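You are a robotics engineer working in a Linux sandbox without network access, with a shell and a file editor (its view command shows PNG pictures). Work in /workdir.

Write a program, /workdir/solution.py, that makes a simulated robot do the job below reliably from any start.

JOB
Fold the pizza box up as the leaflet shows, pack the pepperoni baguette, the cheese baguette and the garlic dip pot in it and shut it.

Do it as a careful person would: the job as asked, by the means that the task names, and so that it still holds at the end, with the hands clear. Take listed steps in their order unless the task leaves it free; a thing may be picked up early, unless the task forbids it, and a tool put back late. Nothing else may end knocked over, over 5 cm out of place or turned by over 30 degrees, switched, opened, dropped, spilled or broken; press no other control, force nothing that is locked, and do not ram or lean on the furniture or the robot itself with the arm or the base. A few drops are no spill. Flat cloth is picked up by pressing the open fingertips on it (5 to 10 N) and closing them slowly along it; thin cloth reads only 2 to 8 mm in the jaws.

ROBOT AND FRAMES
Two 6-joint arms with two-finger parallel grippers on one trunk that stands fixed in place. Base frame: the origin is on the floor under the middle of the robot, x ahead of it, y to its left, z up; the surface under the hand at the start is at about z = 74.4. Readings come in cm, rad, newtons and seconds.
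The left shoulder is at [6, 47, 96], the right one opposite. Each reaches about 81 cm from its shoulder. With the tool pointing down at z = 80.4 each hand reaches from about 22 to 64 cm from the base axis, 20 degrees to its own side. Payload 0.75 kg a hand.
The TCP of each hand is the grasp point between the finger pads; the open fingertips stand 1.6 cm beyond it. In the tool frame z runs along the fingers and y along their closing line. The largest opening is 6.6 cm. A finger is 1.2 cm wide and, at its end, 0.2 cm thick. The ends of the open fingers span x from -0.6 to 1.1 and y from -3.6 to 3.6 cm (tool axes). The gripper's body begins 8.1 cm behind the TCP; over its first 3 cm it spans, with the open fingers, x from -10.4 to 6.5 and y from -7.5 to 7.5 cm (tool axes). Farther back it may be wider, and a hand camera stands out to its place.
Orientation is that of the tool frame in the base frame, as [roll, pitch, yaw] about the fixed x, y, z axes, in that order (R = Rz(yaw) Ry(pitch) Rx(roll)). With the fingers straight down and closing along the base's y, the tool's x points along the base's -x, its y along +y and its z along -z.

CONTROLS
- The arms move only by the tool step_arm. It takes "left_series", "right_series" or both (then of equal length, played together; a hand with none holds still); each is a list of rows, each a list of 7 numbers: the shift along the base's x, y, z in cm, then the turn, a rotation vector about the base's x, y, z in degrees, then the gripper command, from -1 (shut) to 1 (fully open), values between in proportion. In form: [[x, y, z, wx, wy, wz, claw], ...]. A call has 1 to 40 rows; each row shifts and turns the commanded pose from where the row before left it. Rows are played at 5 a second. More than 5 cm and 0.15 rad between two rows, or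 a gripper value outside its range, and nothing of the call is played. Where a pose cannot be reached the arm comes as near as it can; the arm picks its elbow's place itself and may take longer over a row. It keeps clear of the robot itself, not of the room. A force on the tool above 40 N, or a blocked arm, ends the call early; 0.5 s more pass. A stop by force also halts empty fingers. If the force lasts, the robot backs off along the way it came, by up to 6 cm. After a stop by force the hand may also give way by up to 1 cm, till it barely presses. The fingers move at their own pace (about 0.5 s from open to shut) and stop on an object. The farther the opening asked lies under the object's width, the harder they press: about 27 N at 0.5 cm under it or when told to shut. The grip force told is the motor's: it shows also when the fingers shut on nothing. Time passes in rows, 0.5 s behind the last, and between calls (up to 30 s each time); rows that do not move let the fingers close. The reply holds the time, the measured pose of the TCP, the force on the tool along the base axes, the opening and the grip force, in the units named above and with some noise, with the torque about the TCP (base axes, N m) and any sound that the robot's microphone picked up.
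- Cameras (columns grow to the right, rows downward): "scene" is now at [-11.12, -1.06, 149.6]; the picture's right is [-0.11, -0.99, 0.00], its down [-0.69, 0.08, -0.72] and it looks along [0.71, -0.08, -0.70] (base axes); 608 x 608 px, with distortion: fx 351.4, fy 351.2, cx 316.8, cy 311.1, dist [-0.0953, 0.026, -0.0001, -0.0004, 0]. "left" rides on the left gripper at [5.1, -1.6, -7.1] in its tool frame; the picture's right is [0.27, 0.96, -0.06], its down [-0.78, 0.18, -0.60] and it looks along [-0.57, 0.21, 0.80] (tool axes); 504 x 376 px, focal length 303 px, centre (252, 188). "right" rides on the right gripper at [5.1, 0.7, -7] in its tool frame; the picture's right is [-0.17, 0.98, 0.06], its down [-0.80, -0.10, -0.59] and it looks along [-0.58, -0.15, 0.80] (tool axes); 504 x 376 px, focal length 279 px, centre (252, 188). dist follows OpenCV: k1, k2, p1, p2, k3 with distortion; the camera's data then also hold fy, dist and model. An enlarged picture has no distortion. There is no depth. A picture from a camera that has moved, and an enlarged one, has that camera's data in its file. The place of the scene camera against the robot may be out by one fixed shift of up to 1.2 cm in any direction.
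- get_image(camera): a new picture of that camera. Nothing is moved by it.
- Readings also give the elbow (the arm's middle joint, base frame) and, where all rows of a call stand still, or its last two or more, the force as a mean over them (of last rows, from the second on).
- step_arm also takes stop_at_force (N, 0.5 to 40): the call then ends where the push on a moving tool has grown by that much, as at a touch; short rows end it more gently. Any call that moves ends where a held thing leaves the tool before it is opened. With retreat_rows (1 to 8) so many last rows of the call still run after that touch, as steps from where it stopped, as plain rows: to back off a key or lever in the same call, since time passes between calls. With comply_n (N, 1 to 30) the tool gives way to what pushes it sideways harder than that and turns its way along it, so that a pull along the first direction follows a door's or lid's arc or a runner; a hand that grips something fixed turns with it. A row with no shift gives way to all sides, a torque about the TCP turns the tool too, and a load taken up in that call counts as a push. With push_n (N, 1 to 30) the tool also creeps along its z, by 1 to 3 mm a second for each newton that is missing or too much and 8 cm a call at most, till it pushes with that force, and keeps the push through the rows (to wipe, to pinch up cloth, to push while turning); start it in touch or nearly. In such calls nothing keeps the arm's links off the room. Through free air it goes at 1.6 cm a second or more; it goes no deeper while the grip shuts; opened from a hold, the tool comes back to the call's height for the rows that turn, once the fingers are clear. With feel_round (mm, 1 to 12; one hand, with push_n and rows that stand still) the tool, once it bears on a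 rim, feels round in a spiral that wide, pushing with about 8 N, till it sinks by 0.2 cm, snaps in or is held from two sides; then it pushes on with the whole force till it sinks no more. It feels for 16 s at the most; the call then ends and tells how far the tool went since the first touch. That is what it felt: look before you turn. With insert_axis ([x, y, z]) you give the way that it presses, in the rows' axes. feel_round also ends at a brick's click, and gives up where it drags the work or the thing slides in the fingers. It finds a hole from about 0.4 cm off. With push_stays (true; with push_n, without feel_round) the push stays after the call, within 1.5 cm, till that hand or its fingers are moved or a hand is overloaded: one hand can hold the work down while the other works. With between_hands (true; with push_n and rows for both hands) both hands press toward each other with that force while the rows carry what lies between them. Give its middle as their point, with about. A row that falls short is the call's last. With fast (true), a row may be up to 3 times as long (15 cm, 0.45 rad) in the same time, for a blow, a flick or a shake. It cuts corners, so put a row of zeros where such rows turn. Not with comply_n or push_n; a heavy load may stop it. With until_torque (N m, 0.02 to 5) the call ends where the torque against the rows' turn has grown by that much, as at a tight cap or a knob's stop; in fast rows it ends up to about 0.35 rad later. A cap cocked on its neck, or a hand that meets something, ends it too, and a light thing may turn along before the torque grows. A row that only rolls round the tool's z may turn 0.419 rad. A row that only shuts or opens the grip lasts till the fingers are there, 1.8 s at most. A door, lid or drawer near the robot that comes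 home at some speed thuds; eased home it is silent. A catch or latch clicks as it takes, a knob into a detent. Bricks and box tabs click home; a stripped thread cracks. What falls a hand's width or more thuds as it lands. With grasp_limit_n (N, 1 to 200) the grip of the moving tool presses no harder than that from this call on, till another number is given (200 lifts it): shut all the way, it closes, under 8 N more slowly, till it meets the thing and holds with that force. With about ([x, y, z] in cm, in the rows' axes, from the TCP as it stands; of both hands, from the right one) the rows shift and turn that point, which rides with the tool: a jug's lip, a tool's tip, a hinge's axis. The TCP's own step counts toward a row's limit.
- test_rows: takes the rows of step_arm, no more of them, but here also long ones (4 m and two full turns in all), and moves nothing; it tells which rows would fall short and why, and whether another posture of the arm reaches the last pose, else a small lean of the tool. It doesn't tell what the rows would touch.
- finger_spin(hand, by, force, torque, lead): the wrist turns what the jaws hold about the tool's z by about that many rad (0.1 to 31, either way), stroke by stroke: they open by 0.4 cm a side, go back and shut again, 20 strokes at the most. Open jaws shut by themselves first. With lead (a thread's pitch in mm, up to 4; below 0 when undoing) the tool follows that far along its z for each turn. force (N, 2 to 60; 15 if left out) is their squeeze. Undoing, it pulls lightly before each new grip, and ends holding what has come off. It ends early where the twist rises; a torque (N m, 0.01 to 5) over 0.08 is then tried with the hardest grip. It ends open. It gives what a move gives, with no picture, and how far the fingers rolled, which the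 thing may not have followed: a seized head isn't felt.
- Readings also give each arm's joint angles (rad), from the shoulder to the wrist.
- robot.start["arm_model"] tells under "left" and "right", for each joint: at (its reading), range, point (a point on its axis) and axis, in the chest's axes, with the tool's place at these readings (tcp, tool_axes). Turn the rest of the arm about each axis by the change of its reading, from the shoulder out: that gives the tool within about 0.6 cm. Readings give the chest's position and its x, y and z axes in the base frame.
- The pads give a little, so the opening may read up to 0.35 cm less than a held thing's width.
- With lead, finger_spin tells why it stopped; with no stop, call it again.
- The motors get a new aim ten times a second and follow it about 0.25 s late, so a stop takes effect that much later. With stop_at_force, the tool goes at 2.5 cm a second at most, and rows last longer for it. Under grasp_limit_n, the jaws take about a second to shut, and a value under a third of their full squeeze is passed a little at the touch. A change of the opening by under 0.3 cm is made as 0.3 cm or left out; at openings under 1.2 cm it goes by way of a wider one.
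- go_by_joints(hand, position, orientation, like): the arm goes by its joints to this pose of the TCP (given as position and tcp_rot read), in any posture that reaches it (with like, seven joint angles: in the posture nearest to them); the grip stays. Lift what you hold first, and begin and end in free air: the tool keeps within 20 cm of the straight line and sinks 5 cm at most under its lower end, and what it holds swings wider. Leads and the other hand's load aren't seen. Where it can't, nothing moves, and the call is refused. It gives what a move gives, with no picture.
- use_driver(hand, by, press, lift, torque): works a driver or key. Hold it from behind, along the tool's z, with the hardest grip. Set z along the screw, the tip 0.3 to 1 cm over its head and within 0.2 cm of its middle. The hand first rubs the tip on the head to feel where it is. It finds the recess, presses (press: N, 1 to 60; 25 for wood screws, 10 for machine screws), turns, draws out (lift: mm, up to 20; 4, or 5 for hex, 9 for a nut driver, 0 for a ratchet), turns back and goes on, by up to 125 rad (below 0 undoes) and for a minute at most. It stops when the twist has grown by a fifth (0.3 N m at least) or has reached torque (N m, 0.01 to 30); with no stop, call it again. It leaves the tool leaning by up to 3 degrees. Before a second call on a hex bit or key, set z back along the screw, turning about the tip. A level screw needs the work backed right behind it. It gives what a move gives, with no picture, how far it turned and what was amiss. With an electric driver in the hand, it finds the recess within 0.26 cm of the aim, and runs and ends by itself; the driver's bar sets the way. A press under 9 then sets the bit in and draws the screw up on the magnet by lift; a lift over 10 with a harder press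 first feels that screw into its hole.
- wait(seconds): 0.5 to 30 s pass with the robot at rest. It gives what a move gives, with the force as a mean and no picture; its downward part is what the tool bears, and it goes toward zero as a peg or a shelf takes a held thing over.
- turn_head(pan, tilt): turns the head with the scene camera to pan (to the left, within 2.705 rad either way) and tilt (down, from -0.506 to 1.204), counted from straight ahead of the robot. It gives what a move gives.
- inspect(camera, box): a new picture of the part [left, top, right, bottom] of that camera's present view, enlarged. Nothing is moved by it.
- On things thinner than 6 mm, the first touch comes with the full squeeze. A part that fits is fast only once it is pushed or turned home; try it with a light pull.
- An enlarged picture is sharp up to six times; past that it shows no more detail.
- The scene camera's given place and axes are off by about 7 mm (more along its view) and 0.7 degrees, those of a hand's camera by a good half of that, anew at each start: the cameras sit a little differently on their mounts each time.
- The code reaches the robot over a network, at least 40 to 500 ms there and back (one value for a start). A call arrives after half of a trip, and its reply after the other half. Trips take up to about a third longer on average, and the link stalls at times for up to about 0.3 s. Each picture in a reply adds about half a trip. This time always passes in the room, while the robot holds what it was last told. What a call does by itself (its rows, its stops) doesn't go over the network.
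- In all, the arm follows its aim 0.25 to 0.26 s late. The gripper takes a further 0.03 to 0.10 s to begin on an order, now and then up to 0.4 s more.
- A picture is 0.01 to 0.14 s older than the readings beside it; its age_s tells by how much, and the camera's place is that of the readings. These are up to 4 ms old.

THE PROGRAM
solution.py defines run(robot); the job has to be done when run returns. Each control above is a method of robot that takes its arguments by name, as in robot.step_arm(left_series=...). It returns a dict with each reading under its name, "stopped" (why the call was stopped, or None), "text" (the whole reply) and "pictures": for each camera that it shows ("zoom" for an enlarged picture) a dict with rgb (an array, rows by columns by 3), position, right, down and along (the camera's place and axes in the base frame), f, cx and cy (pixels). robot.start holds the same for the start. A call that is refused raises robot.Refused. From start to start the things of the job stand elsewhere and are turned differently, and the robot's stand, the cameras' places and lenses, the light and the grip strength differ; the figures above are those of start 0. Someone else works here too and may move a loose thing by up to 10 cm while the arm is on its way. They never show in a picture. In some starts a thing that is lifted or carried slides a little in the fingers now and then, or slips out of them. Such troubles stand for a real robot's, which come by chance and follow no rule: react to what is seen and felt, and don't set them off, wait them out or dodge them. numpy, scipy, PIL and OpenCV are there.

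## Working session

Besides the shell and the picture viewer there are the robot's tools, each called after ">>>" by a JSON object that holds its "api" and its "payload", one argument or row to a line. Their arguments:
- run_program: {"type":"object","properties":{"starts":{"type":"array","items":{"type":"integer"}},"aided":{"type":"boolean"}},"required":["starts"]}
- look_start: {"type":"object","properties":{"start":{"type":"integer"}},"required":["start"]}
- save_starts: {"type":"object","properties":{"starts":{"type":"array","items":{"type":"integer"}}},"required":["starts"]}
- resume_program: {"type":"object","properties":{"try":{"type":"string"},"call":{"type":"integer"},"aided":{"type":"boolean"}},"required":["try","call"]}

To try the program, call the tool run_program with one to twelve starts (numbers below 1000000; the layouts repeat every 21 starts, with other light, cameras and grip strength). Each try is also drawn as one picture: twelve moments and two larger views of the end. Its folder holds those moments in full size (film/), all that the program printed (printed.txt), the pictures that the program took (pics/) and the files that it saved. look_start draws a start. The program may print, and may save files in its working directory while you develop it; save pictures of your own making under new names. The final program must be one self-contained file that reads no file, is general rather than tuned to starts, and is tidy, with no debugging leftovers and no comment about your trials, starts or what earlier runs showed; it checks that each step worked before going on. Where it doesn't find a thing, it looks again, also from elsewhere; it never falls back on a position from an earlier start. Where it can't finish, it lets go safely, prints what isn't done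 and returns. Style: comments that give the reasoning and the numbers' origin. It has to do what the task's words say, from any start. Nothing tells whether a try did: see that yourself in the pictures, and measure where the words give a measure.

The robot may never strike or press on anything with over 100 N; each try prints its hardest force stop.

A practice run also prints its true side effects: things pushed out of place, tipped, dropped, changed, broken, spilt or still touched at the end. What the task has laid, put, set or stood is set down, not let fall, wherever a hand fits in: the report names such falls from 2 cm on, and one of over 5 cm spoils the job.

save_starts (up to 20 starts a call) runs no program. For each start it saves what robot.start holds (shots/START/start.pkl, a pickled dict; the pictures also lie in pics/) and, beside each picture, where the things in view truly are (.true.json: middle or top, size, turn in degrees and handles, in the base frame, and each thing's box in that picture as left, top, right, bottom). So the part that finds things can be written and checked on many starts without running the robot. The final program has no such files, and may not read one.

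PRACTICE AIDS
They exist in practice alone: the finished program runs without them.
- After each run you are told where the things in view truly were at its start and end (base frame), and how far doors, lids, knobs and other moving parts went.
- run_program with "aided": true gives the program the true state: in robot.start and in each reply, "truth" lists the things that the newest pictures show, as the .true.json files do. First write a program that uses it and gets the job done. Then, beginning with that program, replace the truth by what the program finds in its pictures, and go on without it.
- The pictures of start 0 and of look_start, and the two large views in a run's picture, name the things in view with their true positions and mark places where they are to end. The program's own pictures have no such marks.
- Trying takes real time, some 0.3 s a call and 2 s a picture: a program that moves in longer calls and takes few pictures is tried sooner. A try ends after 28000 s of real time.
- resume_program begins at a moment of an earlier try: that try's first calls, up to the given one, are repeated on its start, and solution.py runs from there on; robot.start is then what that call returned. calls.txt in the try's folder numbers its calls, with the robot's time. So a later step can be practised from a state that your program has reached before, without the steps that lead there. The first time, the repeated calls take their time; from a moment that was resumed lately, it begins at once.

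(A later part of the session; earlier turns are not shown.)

```bash
cd /workdir && ls && wc -l src/* dev/lib*.py && cat mk.sh
```

```text
dev
mk.sh
mont.py
pics
runs
shots
solution.py
src
start0
  184 src/a_arm.py
   56 dev/lib0.py
  123 dev/lib1.py
   86 dev/lib2.py
  224 dev/lib3.py
  673 total
cat src/a_arm.py dev/lib1.py dev/lib2.py dev/lib3.py dev/$1.py > solution.py
```

```bash
cd /workdir && cat src/a_arm.py && cat dev/lib1.py
```

```text
import copy

import cv2
import numpy as np
from scipy.optimize import least_squares
from scipy.spatial.transform import Rotation

HANDS = ("left", "right")
X, Y, Z = np.eye(3)


class Failed(Exception):
    """A step of the job could not be done."""


def rot(vector):
    """Matrix of a rotation vector (rad)."""
    return cv2.Rodrigues(np.asarray(vector, float))[0]


def turn(axis, degrees):
    return rot(np.radians(degrees) * np.asarray(axis, float))


def rotvec(matrix):
    return Rotation.from_matrix(matrix).as_rotvec()


def unit(vector):
    return np.asarray(vector, float) / np.linalg.norm(vector)


# ------------------------------------------------------------------ the arms

# Lengths (cm) and the upper arm's crank (rad), from robot.start["arm_model"].
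SHOULDER = {"left": np.array([6.0, 47.0, 96.0]), "right": np.array([6.0, -47.0, 96.0])}
UPPER_ARM, CRANK, FOREARM, HAND = 30.585, 0.196, 30.0, 19.97
LOWER_LIMIT = np.array([-3.05, -1.81, 0.03, -3.05, -1.83, -3.05])
UPPER_LIMIT = np.array([3.05, 1.22, 3.10, 3.05, 2.19, 3.05])
# All poses below are those of the point midway between the fingertips. This is
# its place in the tool frame, as the hand cameras see the fingers' ends.
TIP = np.array([0.2, 0.0, 1.52])
OPEN = 6.6
# The soft joints' stiffness (N m/rad), from the lag between command and reading.
STIFFNESS = np.array([65.0, 180.0, 182.0, 24.0, 78.0, 10.0])


def friction_limits(q):
    """Motor torques (N m) that turn the joints back and on; the shoulder's grow with its load."""
    load = max(np.sin(q[1] + CRANK), 0)
    return (-np.array([0.2, 1.63 + 2.65 * load, 1.4, 0.09, 0.3, 0.04]),
            np.array([0.2, 0.82 + 1.3 * load, 1.2, 0.09, 0.3, 0.04]))


def forward(hand, q):
    """TCP, tool axes and Jacobian (per metre) at the joint angles q."""
    waist = rot(q[0] * Z)
    elbow = SHOULDER[hand] + waist @ rot((q[1] + CRANK) * Y)[:, 2] * UPPER_ARM
    fore = waist @ rot((q[1] + q[2]) * Y)
    wrist = elbow + fore[:, 2] * FOREARM
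    rolled = fore @ rot(q[3] * Z)
    axes = rolled @ rot(q[4] * Y) @ rot(q[5] * Z)
    tcp = wrist + axes[:, 2] * HAND
    joint_axes = np.array([Z, waist[:, 1], waist[:, 1], fore[:, 2], rolled[:, 1], axes[:, 2]])
    levers = tcp - np.array([SHOULDER[hand], SHOULDER[hand], elbow, wrist, wrist, wrist])
    return tcp, axes, np.vstack([np.cross(joint_axes, levers / 100).T, joint_axes.T])


def inverse(hand, tcp, axes):
    """Joint angles with the elbow up; beyond its reach the arm comes out straight."""
    wrist = tcp - axes[:, 2] * HAND - SHOULDER[hand]
    cosine = (wrist @ wrist - UPPER_ARM ** 2 - FOREARM ** 2) / (2 * UPPER_ARM * FOREARM)
    bend = np.arccos(np.clip(cosine, -1, 1))
    waist = np.arctan2(wrist[1], wrist[0])
    upper = np.arctan2(np.hypot(*wrist[:2]), wrist[2]) - np.arctan2(
        FOREARM * np.sin(bend), UPPER_ARM + FOREARM * np.cos(bend))
    m = (rot(waist * Z) @ rot((upper + bend) * Y)).T @ axes
    return np.array([waist, upper - CRANK, bend + CRANK, np.arctan2(m[1, 2], m[0, 2]),
                     np.arccos(np.clip(m[2, 2], -1, 1)), np.arctan2(m[2, 1], -m[2, 0])])


class Arm:
    """One arm: where its fingertips truly are, and the rows that take them along a path."""

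    def __init__(self, name):
        self.name = name
        self.offsets = np.zeros(6)      # true joint angles less the read ones
        self.shift = np.zeros(3)        # true place of the arm less the read one
        self.mount = np.zeros(6)        # shift and turn of the camera on its bracket
        self.width = OPEN               # the opening last asked for
        self.push = np.zeros(3)         # the force last asked for
        self.friction = np.zeros(6)
        self.aim = self.command = None

    def read(self, reply):
        self.tcp = np.array(reply[self.name + "_position"])
        self.axes = Rotation.from_euler("xyz", reply[self.name + "_tcp_rot"]).as_matrix()
        self.q = inverse(self.name, self.tcp, self.axes)
        self.opening = reply[self.name + "_grip_width"]
        self.force = np.array(reply[self.name + "_contact_force"])
        # The force reading is the torque of the first three motors carried to
        # the wrist, the torque reading that of the last three.
        jacobian = forward(self.name, self.q)[2]
        at_wrist = jacobian[:3, :3].T - np.cross(jacobian[3:, :3].T, self.axes[:, 2] * HAND / 100)
        self.torque = -np.r_[at_wrist @ self.force, jacobian[3:, 3:].T @ reply[self.name + "_ft_torque"]]

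    def pose(self):
        """True place of the fingertips' middle, and the true tool axes."""
        tcp, axes, _ = forward(self.name, self.q + self.offsets)
        return tcp + self.shift + axes @ TIP, axes

    def joints(self, tip, axes):
        """The readings at which the fingertips truly have this pose."""
        return inverse(self.name, tip - axes @ TIP - self.shift, axes) - self.offsets

    def command_for(self, q, torque):
        """The pose to command so that the joints rest at q while they exert this torque."""
        return forward(self.name, q + torque / STIFFNESS)[:2]

    def carry_on(self):
        """Plan on from the measured pose, keeping up whatever force holds the hand there."""
        self.aim = self.pose()
        self.command = self.command_for(self.q, self.friction + forward(self.name, self.q)[2][:3].T @ self.push)

    def relax(self):
        """Plan on from the measured pose, and let the next row take the force off."""
        self.aim = self.pose()
        torque = np.r_[self.torque[:3], self.friction[3:]]
        # The waist has next to no friction: what it reads unloaded is noise (0.3 N m).
        torque[0] *= abs(torque[0]) > 0.8
        self.command = self.command_for(self.q, torque)
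        self.friction = np.clip(torque, *friction_limits(self.q))
        self.push = np.zeros(3)

    def rows(self, samples):
        """Rows for step_arm. Each joint is led by its friction and by the force asked for."""
        rows, before = [], self.joints(*self.aim)
        for tip, axes, width, push in samples:
            q = self.joints(tip, axes)
            # A joint that has to move 2 mrad (1 mm at the hand) gets the whole lead.
            low, high = friction_limits(q)
            self.friction = np.clip(self.friction + (q - before) / 0.002 * (high - low), low, high)
            command = self.command_for(q, self.friction + forward(self.name, q)[2][:3].T @ push)
            row = np.r_[command[0] - self.command[0], np.degrees(rotvec(command[1] @ self.command[1].T))]
            # step_arm takes 5 cm and 8.6 degrees to a row.
            parts = int(np.ceil(max(np.linalg.norm(row[:3]) / 4.9, np.linalg.norm(row[3:]) / 8.5, 1)))
            rows += [[*(row / parts).tolist(), float(np.clip(2 * width / OPEN - 1, -1, 1))]] * parts
            self.aim, self.command, self.width, self.push, before = (tip, axes), command, width, push, q
        return rows


class Path:
    """The way of one hand, one sample to a row: fingertips, axes, opening, force exerted."""

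    def __init__(self, arm):
        self.arm = arm
        self.tip, self.axes = arm.aim
        self.width, self.push = arm.width, arm.push
        self.samples = []

    def to(self, tip=None, axes=None, width=None, push=None, step=2.5, rows=1):
        """Go straight on, by at most `step` cm and 0.12 rad a row."""
        tip = self.tip if tip is None else np.asarray(tip, float)
        axes = self.axes if axes is None else axes
        width = self.width if width is None else width
        push = self.push if push is None else np.asarray(push, float)
        spin = rotvec(axes @ self.axes.T)
        count = int(np.ceil(max(rows, np.linalg.norm(tip - self.tip) / step, np.linalg.norm(spin) / 0.12)))
        for t in np.arange(1, count + 1) / count:
            self.samples.append((self.tip + t * (tip - self.tip), rot(t * spin) @ self.axes,
                                 self.width + t * (width - self.width), self.push + t * (push - self.push)))
        self.tip, self.axes, self.width, self.push = tip, axes, width, push
        return self

    def swing(self, tip, axes, width=None):
        """Go straight on in free air, rolling the wrist the way that stays within its range."""
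        first, last = self.arm.joints(self.tip, self.axes), self.arm.joints(tip, axes)
        roll = last[5] - first[5]
        start, start_axes = self.tip, self.axes
        lean = rotvec(axes @ rot(-roll * Z) @ start_axes.T)
        count = int(np.ceil(max(1, np.linalg.norm(tip - start) / 3, (abs(roll) + np.linalg.norm(lean)) / 0.118)))
        for t in np.arange(1, count + 1) / count:
            self.to(start + t * (tip - start), rot(t * lean) @ start_axes @ rot(t * roll * Z), width, step=3.1)
        return self
import pickle,sys
sys.path.insert(0,'/workdir/dev')
np.set_printoptions(precision=2,suppress=True,linewidth=200)
def tool(zdir,ydir):
    z=unit(zdir); y=np.array(ydir,float); y=unit(y-z*(y@z)); return np.array([np.cross(y,z),y,z]).T
SHORT={'left side':'sL','right side':'sR','left front ear':'feL','right front ear':'feR','left back ear':'beL','right back ear':'beR','front wall':'fw','wall top':'top','inner wall':'in','back wall':'bw','lid':'lid','left lid wing':'wL','right lid wing':'wR','lid flap':'flap'}
class B:
    def __init__(s,robot,start,z0):
        s.r=robot; s.a={h:Arm(h) for h in HANDS}; C=pickle.load(open('/workdir/dev/cal.pkl','rb')); s.log=[]; s.T={}; s.z0=z0; s.cam=None
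        for h,a in s.a.items(): x=C[start,h]; a.offsets=x[15:21]+x[:6]*[0,0,0,0,0,1]; a.shift=x[12:15]
        s.take(robot.start); s.L,s.R=s.a['left'],s.a['right']
        for a in s.a.values(): a.relax(); a.width=a.opening
    def take(s,r):
        if 'left_position' in r:
            for a in s.a.values(): a.read(r)
            s.time=r['time']
        s.fresh=[]
        for t in r.get('truth') or []: n='cuplid' if t['name']=='lid' else t['name'].replace('pizza box ',''); n=SHORT.get(n,n); s.T[n]=t; s.fresh.append(n)
        for k in r:
            if 'reach' in k or 'sound' in k or 'heard' in k or 'short' in k: print('  !',k,r[k])
        return r
    def play(s,*paths,**k):
        n=max(len(p.samples) for p in paths)
        for p in paths: p.samples+=[p.samples[-1]]*(n-len(p.samples))
        for i in range(0,n,40):
            r=s.take(s.r.step_arm(**{p.arm.name+'_series':p.arm.rows(p.samples[i:i+40]) for p in paths},**k))
            bad=r['stopped'] or next((k for k in r if 'out of reach' in k),None)
            for p in paths:
                a=p.arm; s.log.append((a.name,inverse(a.name,*a.command),a.q,a.torque,bool(bad),{k:v for k,v in r.items() if k.startswith(a.name)}))
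            pickle.dump(s.log,open('jl.pkl','wb')); s.last=r
            if bad:
                print('STOP',bad[:150])
                for p in paths: p.arm.relax()
                break
    def look(s): s.cam=s.take(s.r.get_image(camera='scene'))['pictures']['scene']
    def hand(s,a): s.take(s.r.get_image(camera=a.name))
    def frame(s):
        t=s.T['pizza box']; s.Rb=turn(Z,t['yaw']); s.pb=np.array([*t['centre'][:2],s.z0])
    def W(s,*p): return s.pb+s.Rb@np.array(p,float).ravel()
    def loc(s,p): return s.Rb.T@(p-s.pb)
    def ang(s,*names):
        T=s.T; t=T['pizza box']
        return f"box {t['centre']} {t['yaw']:.0f} t{t['tilt']} "+' '.join(f"{n}={T[n]['now']:.1f}{'' if n in s.fresh else '?'}" for n in (names or SHORT.values()) if n in T)
    def rep(s,a,tag,*names):
        p,R=a.pose(); print(tag,s.loc(p),'e',s.Rb.T@(p-a.aim[0]),'F',(s.Rb.T@a.force).round(0),'w',a.opening,s.ang(*names))
    def zoom(s,P,half=30):
        c=s.cam or s.r.start['pictures']['scene']
        q=np.array([c['right'],c['down'],c['along']])@(np.array(P)-c['position']); x=q[:2]/q[2]; r2=x@x
        x=x*(1-0.095*r2+0.026*r2*r2); u,v=c['f']*x+[c['cx'],c['cy']]
        u=np.clip(u,half,608-half);v=np.clip(v,half,608-half)
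        s.take(s.r.inspect(camera='scene',box=[int(u-half),int(v-half),int(u+half),int(v+half)]))
    def travel(s,a,tip,axes,width=None,high=9):
        a.relax(); p=Path(a); z=max(s.z0+high,tip[2])
        if p.tip[2]<s.z0+high: p.to([*p.tip[:2],s.z0+high])
        s.play(p.swing(np.array([*tip[:2],z]),axes,width)); a.carry_on()
        if z>tip[2]: s.play(Path(a).to(tip,axes,step=1.5)); a.carry_on()
    def park(s,a):
        sg=1 if a.name=='left' else -1
        s.travel(a,np.array([30,sg*48,s.z0+22.]),np.diag([-1.,1,-1]))
    def reaim(s,a):
        a.aim=(a.pose()[0],a.aim[1])
    def press(s,a,tip,f):
        s.play(Path(a).to(tip+.1*Z,step=.5).to(push=-6*Z,rows=2)); s.reaim(a); s.play(Path(a).to(push=-f*Z,rows=2))
    def follow(s,a,poses,rep=None,tol=.6):
        for w in poses:
            for k in range(3):
                a.carry_on(); s.play(Path(a).to(*w,step=.6))
                if rep: rep(s.loc(w[0]))
                if np.linalg.norm(a.pose()[0]-w[0])<tol or s.last['stopped']: break
    def lift(s,a,h=2,width=None):
        s.reaim(a); s.play(Path(a).to(rows=1).to(push=0*Z,rows=2,width=width).to(a.aim[0]+h*Z,step=1.5))
def pivot(p,point,axis,deg,step=4,**k):
    n=int(np.ceil(abs(deg)/step)); t0,A0=p.tip,p.axes
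    for i in range(1,n+1):
        Q=turn(axis,deg*i/n); p.to(point+Q@(t0-point),Q@A0,**k)
    return p
def raise_ear(b,R,s,g=8,top=36):
    n='R' if s>0 else 'L'; b.frame(); ex,ey=b.Rb[:,0],b.Rb[:,1]
    def tq(): return b.last['right_ft_torque']@ex
    def rep(t):
        p,A=R.pose(); T=b.T['fe'+n]; q=turn(X,T['now'])@b.Rb.T@(p-A[:,1]*R.opening/2-T['pivot'])
        print(t,'in',b.loc(p+A[:,1]*R.opening/2)[1:],'out',q[1:],'F',(b.Rb.T@R.force).round(0),'%.2f'%tq(),R.opening,b.last['right_gripper_force'],b.T['fe'+n]['now'])
    A=b.Rb@turn(X,6)@tool(-Z,Y); at=lambda y,z:b.W(s*12.2,y,z)+A[:,1]*3.3
    b.travel(R,at(-17,2),A,high=7,width=6.6)
    b.play(Path(R).to(at(-17,.1),step=.5).to(push=-4*Z,rows=2)); b.reaim(R); z=b.loc(R.aim[0]-A[:,1]*3.3)[2]
    b.play(Path(R).to(at(-15.9,z+.05),push=0*Z,step=.4)); rep('slid')
    b.reaim(R); b.play(Path(R).to(push=-14*Z,rows=2)); t0=tq(); rep('pressed')
    for i in range(12):
        b.play(pivot(Path(R),R.aim[0]-R.aim[1][:,1]*3.3,ex,-.7)); rep(i)
        if abs(tq()-t0)>.75: break
    b.play(Path(R).to(width=0).to(rows=3),grasp_limit_n=g); rep('grip')
    P=R.aim[0]+R.aim[1][:,1]*R.opening/2
    for d in (6,10,10,top-26):
        b.play(pivot(Path(R),P,ex,-d,step=3)); rep(d)
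        if R.opening<4: break
    b.play(pivot(Path(R),P,ex,12,step=4)); rep('back')
    b.play(Path(R).to(width=6.6,rows=1),grasp_limit_n=200); b.reaim(R)
    b.play(Path(R).to(push=0*Z,rows=2).to(R.aim[0]-R.aim[1][:,2]*3,step=1)); rep('off')
PAN={'sL':((-10.17,-3),(-1,0),4.8),'sR':((10.17,-6),(1,0),4.8),'wL':((-9.7,27),(-1,0),4.0),'wR':((9.7,30),(1,0),4.0),'flap':((0,35.74),(0,1),4.0)}
def edge_lift(b,R,n,g=16,f=18,top=36,verbose=True):
    b.frame(); c,o,Lw=PAN[n]; c=b.W(*c,0); o=b.Rb@[*o,0]; ax=np.cross(o,Z)
    cand=[tool(-Z,s*o) for s in (1,-1)]; A=min(cand,key=lambda A:abs(R.joints(c,A)[5])); sg=np.sign(A[:,1]@o)
    def tq(): return b.last[R.name+'_ft_torque']@ax
    def rep(t):
        p,A=R.pose(); T=b.T[n]; q=turn(ax,-T['now'])@(p+sg*A[:,1]*R.opening/2-T['pivot']); i=p-sg*A[:,1]*R.opening/2-T['pivot']
        if verbose: print(n,t,'in %.2f %.2f out %.2f %.2f'%(i@o,i[2],q@o,q[2]),'F %.0f %.0f %.0f'%(R.force@o,R.force@ax,R.force[2]),'%.1f'%tq(),R.opening,b.last[R.name+'_gripper_force'],T['now'])
    A=turn(ax,-6)@A; at=lambda d,z:c+d*o+z*Z-sg*A[:,1]*3.3
    b.travel(R,at(Lw+.6,2),A,high=7,width=6.6)
    b.play(Path(R).to(at(Lw+.6,.1),step=.5).to(push=-4*Z,rows=2)); b.reaim(R)
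    b.play(Path(R).to(push=-f*Z,rows=2)); t0=None
    for i in range(12):
        b.play(pivot(Path(R),R.aim[0]+sg*R.aim[1][:,1]*3.3,ax,.7))
        if t0 is None: t0=tq()
        if abs(tq()-t0)>.6: break
    b.play(Path(R).to(width=0).to(rows=3),grasp_limit_n=g); rep('grip'); b.reaim(R)
    P=R.aim[0]-sg*R.aim[1][:,1]*R.opening/2
    for d in (8,8,10,top-26):
        w=R.opening
        b.play(pivot(Path(R),P,ax,d,step=2.5,push=-f*Z+2*o)); rep(d)
        if R.opening<Lw-.8: break
    b.play(pivot(Path(R),P,ax,-12,step=4))
    b.play(Path(R).to(width=6.6,rows=1),grasp_limit_n=200); b.reaim(R)
    b.play(Path(R).to(push=0*Z,rows=2).to(R.aim[0]-R.aim[1][:,2]*3,step=1)); print(n,'rest',b.T[n]['now'])
```

```bash
cd /workdir && cat dev/lib2.py && cat dev/e22.py
```

```text
def ear_trick(b,R,s,g=8,top=36):
    n='R' if s>0 else 'L'; b.frame(); ex,ey=b.Rb[:,0],b.Rb[:,1]
    def tq(): return b.last['right_ft_torque']@ex
    def rep(t):
        p,A=R.pose(); T=b.T['fe'+n]; q=turn(X,T['now'])@b.Rb.T@(p-A[:,1]*R.opening/2-T['pivot'])
        print(t,'in',b.loc(p+A[:,1]*R.opening/2)[1:],'out',q[1:],'F',(b.Rb.T@R.force).round(0),'%.2f'%tq(),R.opening,b.last['right_gripper_force'],b.T['fe'+n]['now'])
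    A=b.Rb@turn(X,6)@tool(-Z,Y); at=lambda y,z:b.W(s*12.1,y,z)+A[:,1]*3.3
    b.travel(R,at(-16.75,2),A,high=7,width=6.6)
    b.play(Path(R).to(at(-16.75,.1),step=.5).to(push=-4*Z,rows=2)); b.reaim(R)
    b.play(Path(R).to(push=-14*Z,rows=2)); t0=None
    for i in range(12):
        b.play(pivot(Path(R),R.aim[0]-R.aim[1][:,1]*3.3,ex,-.7))
        if t0 is None: t0=tq()
        if abs(tq()-t0)>.6: break
    b.play(Path(R).to(width=0).to(rows=3),grasp_limit_n=g); rep('grip%d'%i)
    P=R.aim[0]+R.aim[1][:,1]*R.opening/2
    b.play(pivot(Path(R),P,ex,-top,step=3)); rep('up'); ok=R.opening>4.5
    b.play(pivot(Path(R),P,ex,15,step=5))
    b.play(Path(R).to(width=6.6,rows=1),grasp_limit_n=200); b.reaim(R)
    b.play(Path(R).to(push=0*Z,rows=2).to(R.aim[0]-R.aim[1][:,2]*3,step=1)); print('rest',b.T['fe'+n]['now'])
    return ok
def pinch_ear(b,R,s,e=50):
    n='R' if s>0 else 'L'; b.frame(); ex,ey=b.Rb.T[:2]
    def pose(a,d):
        A=b.Rb@turn(X,90-a)@tool(-Z,Y); return b.W(s*12.2,-10.33,.15)-A[:,2]*d,A
    def rep(t): print(t,(b.Rb.T@R.force).round(0),R.opening,b.ang('fe'+n,'s'+n))
    A=pose(45,0)[1]; at=lambda y,z:b.W(s*12.2,y,z)+A[:,1]*2.5
    b.travel(R,at(-17.3,1.2),A,width=5)
    b.follow(R,[(at(-16.8,.55),A),(at(-15.4,.55),A),(at(-14.3,1.2),A)],tol=.25); rep('under')
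    b.play(Path(R).to(*pose(48,3),width=1.5,rows=5).to(*pose(e,1.5),rows=4).to(width=0,rows=3)); rep('pinch')
def press_at(b,a,x,y,A,f=15,w=0):
    b.frame(); b.travel(a,b.W(x,y,2),b.Rb@A,width=w,high=11); b.press(a,b.W(x,y,.5),f); b.rep(a,'press','sL')
def pinch_wall(b,a,s,y,lean=25,flip=1):
    b.frame(); sg=1 if a.name=='left' else -1; A=b.Rb@turn(X,-sg*lean)@tool(-Z,sg*flip*X)
    b.travel(a,b.W(s*10.4,y,7),A,width=4,high=11); b.follow(a,[(b.W(s*10.3,y,2),A)]); b.play(Path(a).to(width=0,rows=3)); b.rep(a,'wall','sL','sR'); a.carry_on()
def hinge_up(b,a,presser,point,axis,deg,names,share=1.,wait=5):
    P=b.W(*point,.15); ax=b.Rb@axis; t0,A0=a.aim
    def at(d): return P+turn(ax,d)@(t0-P),turn(ax,d*share)@A0
    p=Path(a)
    for d in np.linspace(0,deg,14)[1:]: p.to(*at(d))
    b.play(p.to(rows=wait*5)); b.rep(a,'up',*names); p=Path(a)
    for d in np.linspace(deg,deg/2,6)[1:]: p.to(*at(d))
    b.play(p); presser.relax(); b.play(Path(presser).to(rows=2).to(presser.aim[0]+(8 if deg>40 else 10)*Z)); p=Path(a)
    for d in np.linspace(deg/2,0.5,7)[1:]: p.to(*at(d))
    b.play(p); b.rep(a,'down',*names)
def let_go(b,a,back=6):
    b.play(Path(a).to(width=4,rows=2).to(a.aim[0]-a.aim[1][:,2]*back+2*Z))
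def push_over(b,a,n,c,o,Lw,lean_dir,lean=20,top=140,hold=30):
    b.frame(); c=b.W(*c,.15); o=b.Rb@[*o,0]; d=b.Rb@lean_dir
    A=turn(np.cross(Z,d),lean)@tool(-Z,np.cross(d,Z)); sg=np.sign(A[:,1]@o)
    def tip(): p,A=a.pose(); q=p+sg*A[:,1]*a.opening/2-c; return q@o,q[2]
    def rep(t): print(t,(b.Rb.T@a.force).round(0),np.array(tip()),b.ang(n))
    def at(x,z,w=6.6): return c+(x-w/2)*o+z*Z,A,w
    b.travel(a,*at(Lw+.8,1.3),high=11)
    b.follow(a,[at(Lw-.2,.65)],tol=.25); a.carry_on(); rep('at')
    p=Path(a).to(push=-5*o)
    for t in np.radians([27,34,41,48,56]): p.to(*at(Lw*np.cos(t),Lw*np.sin(t)-1.05))
    r=Lw-.9
    b.play(p.to(*at(0,r-.3,4),push=-6*o,step=.5)); rep('pushed')
    for i in range(6):
        x,z=tip(); t=min(np.degrees(np.arctan2(z,x))+20,top-2); a.carry_on()
        f=-7*np.sin(np.radians(t))*o
        b.play(Path(a).to(*at(r*np.cos(np.radians(t)),r*np.sin(np.radians(t)),3),push=f,rows=3)); rep(round(t))
        x,z=tip()
        if np.degrees(np.arctan2(z,x))>top-8 or b.last['stopped']: break
    if hold: b.take(b.r.wait(seconds=hold))
    a.relax(); p=Path(a)
    for t in np.radians([115,90,70]): p.to(*at(r*np.cos(t),r*np.sin(t),4),step=1)
    b.play(p.to(p.tip+4*Z)); rep('off')
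def hold(b,a,x,y,f=16,lean=40):
    b.frame(); sg=1 if a.name=='left' else -1
    b.travel(a,b.W(x,y,2),b.Rb@turn(X,-sg*lean)@tool(-Z,sg*X),width=5,high=11); b.press(a,b.W(x,y,.5),f); b.rep(a,'hold','sL')
def release(b,a):
    a.relax(); b.play(Path(a).to(rows=2).to(a.aim[0]+9*Z))
def fold_ear(b,a,s,e,lean=20,hold=0):
    n=('fe' if e<0 else 'be')+('R' if s>0 else 'L'); sn='s'+n[2]; b.frame()
    def rep(t): print(t,(b.Rb.T@a.force).round(0),b.Rb.T@(a.pose()[0]-a.aim[0]),a.opening,b.ang(n,sn))
    A=b.Rb@turn(X,-e*lean)@tool(-Z,e*X)
    def at(u,v,w=6.6,z=2.6): return b.W(s*(10.17-u+w/2),e*(10.33-v),z),A,w
    b.travel(a,*at(-2.6,-3.2,z=7)); b.follow(a,[at(-2.6,-3.2)]); a.carry_on()
    p=Path(a)
    for u,v in ((1,-3.2),(2.6,-1.5),(3.2,.5)): p.to(*at(u,v),step=.8)
    b.play(p); rep('half'); a.carry_on(); p=Path(a)
    for u,v in ((2.8,2.5),(1.5,3.6)): p.to(*at(u,v,2*u),step=.8)
    b.play(p.to(*at(0,3.8,0),rows=3).to(rows=2+5*hold)); rep('squeezed'); a.relax()
    b.play(Path(a).to(width=2.5,rows=2).to(a.aim[0]+5*Z)); rep('off')
def run(robot):
    b=B(robot,0,74.38); b.frame(); L,R=b.L,b.R
    b.park(L); b.park(R); b.look()
    ear_trick(b,R,1)
    press_at(b,L,-11.7,3,turn(X,-25)@tool(-Z,X))
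    pinch_ear(b,R,1); hinge_up(b,R,L,(-10.17,0),-Y,50,('sL','sR','feR'),share=.8); let_go(b,R)
    hold(b,L,0,4)
    push_over(b,R,'sL',(-10.17,-5),(-1,0),4.8,-Y)
    release(b,L)
    press_at(b,R,12.2,-14.5,turn(X,25)@tool(-Z,-X),f=6); b.take(robot.wait(seconds=15)); release(b,R)
    press_at(b,R,11.7,-6,turn(X,20)@tool(-Z,-X)); print(b.ang('feR'))
    pinch_wall(b,L,-1,7,lean=40); hinge_up(b,L,R,(10.17,0),Y,50,('sL','sR'),share=.6); let_go(b,L)
    hold(b,L,0,4)
    push_over(b,R,'sR',(10.17,-6),(1,0),4.8,-Y)
    for s in (-1,1): fold_ear(b,R,s,-1)
    release(b,L); b.park(L); hold(b,R,0,-3)
    for s in (-1,1): fold_ear(b,L,s,1,lean=20 if s<0 else 40)
    release(b,R); b.park(R); b.park(L); b.look(); print(b.ang()); b.zoom(b.pb,90); b.look()
```

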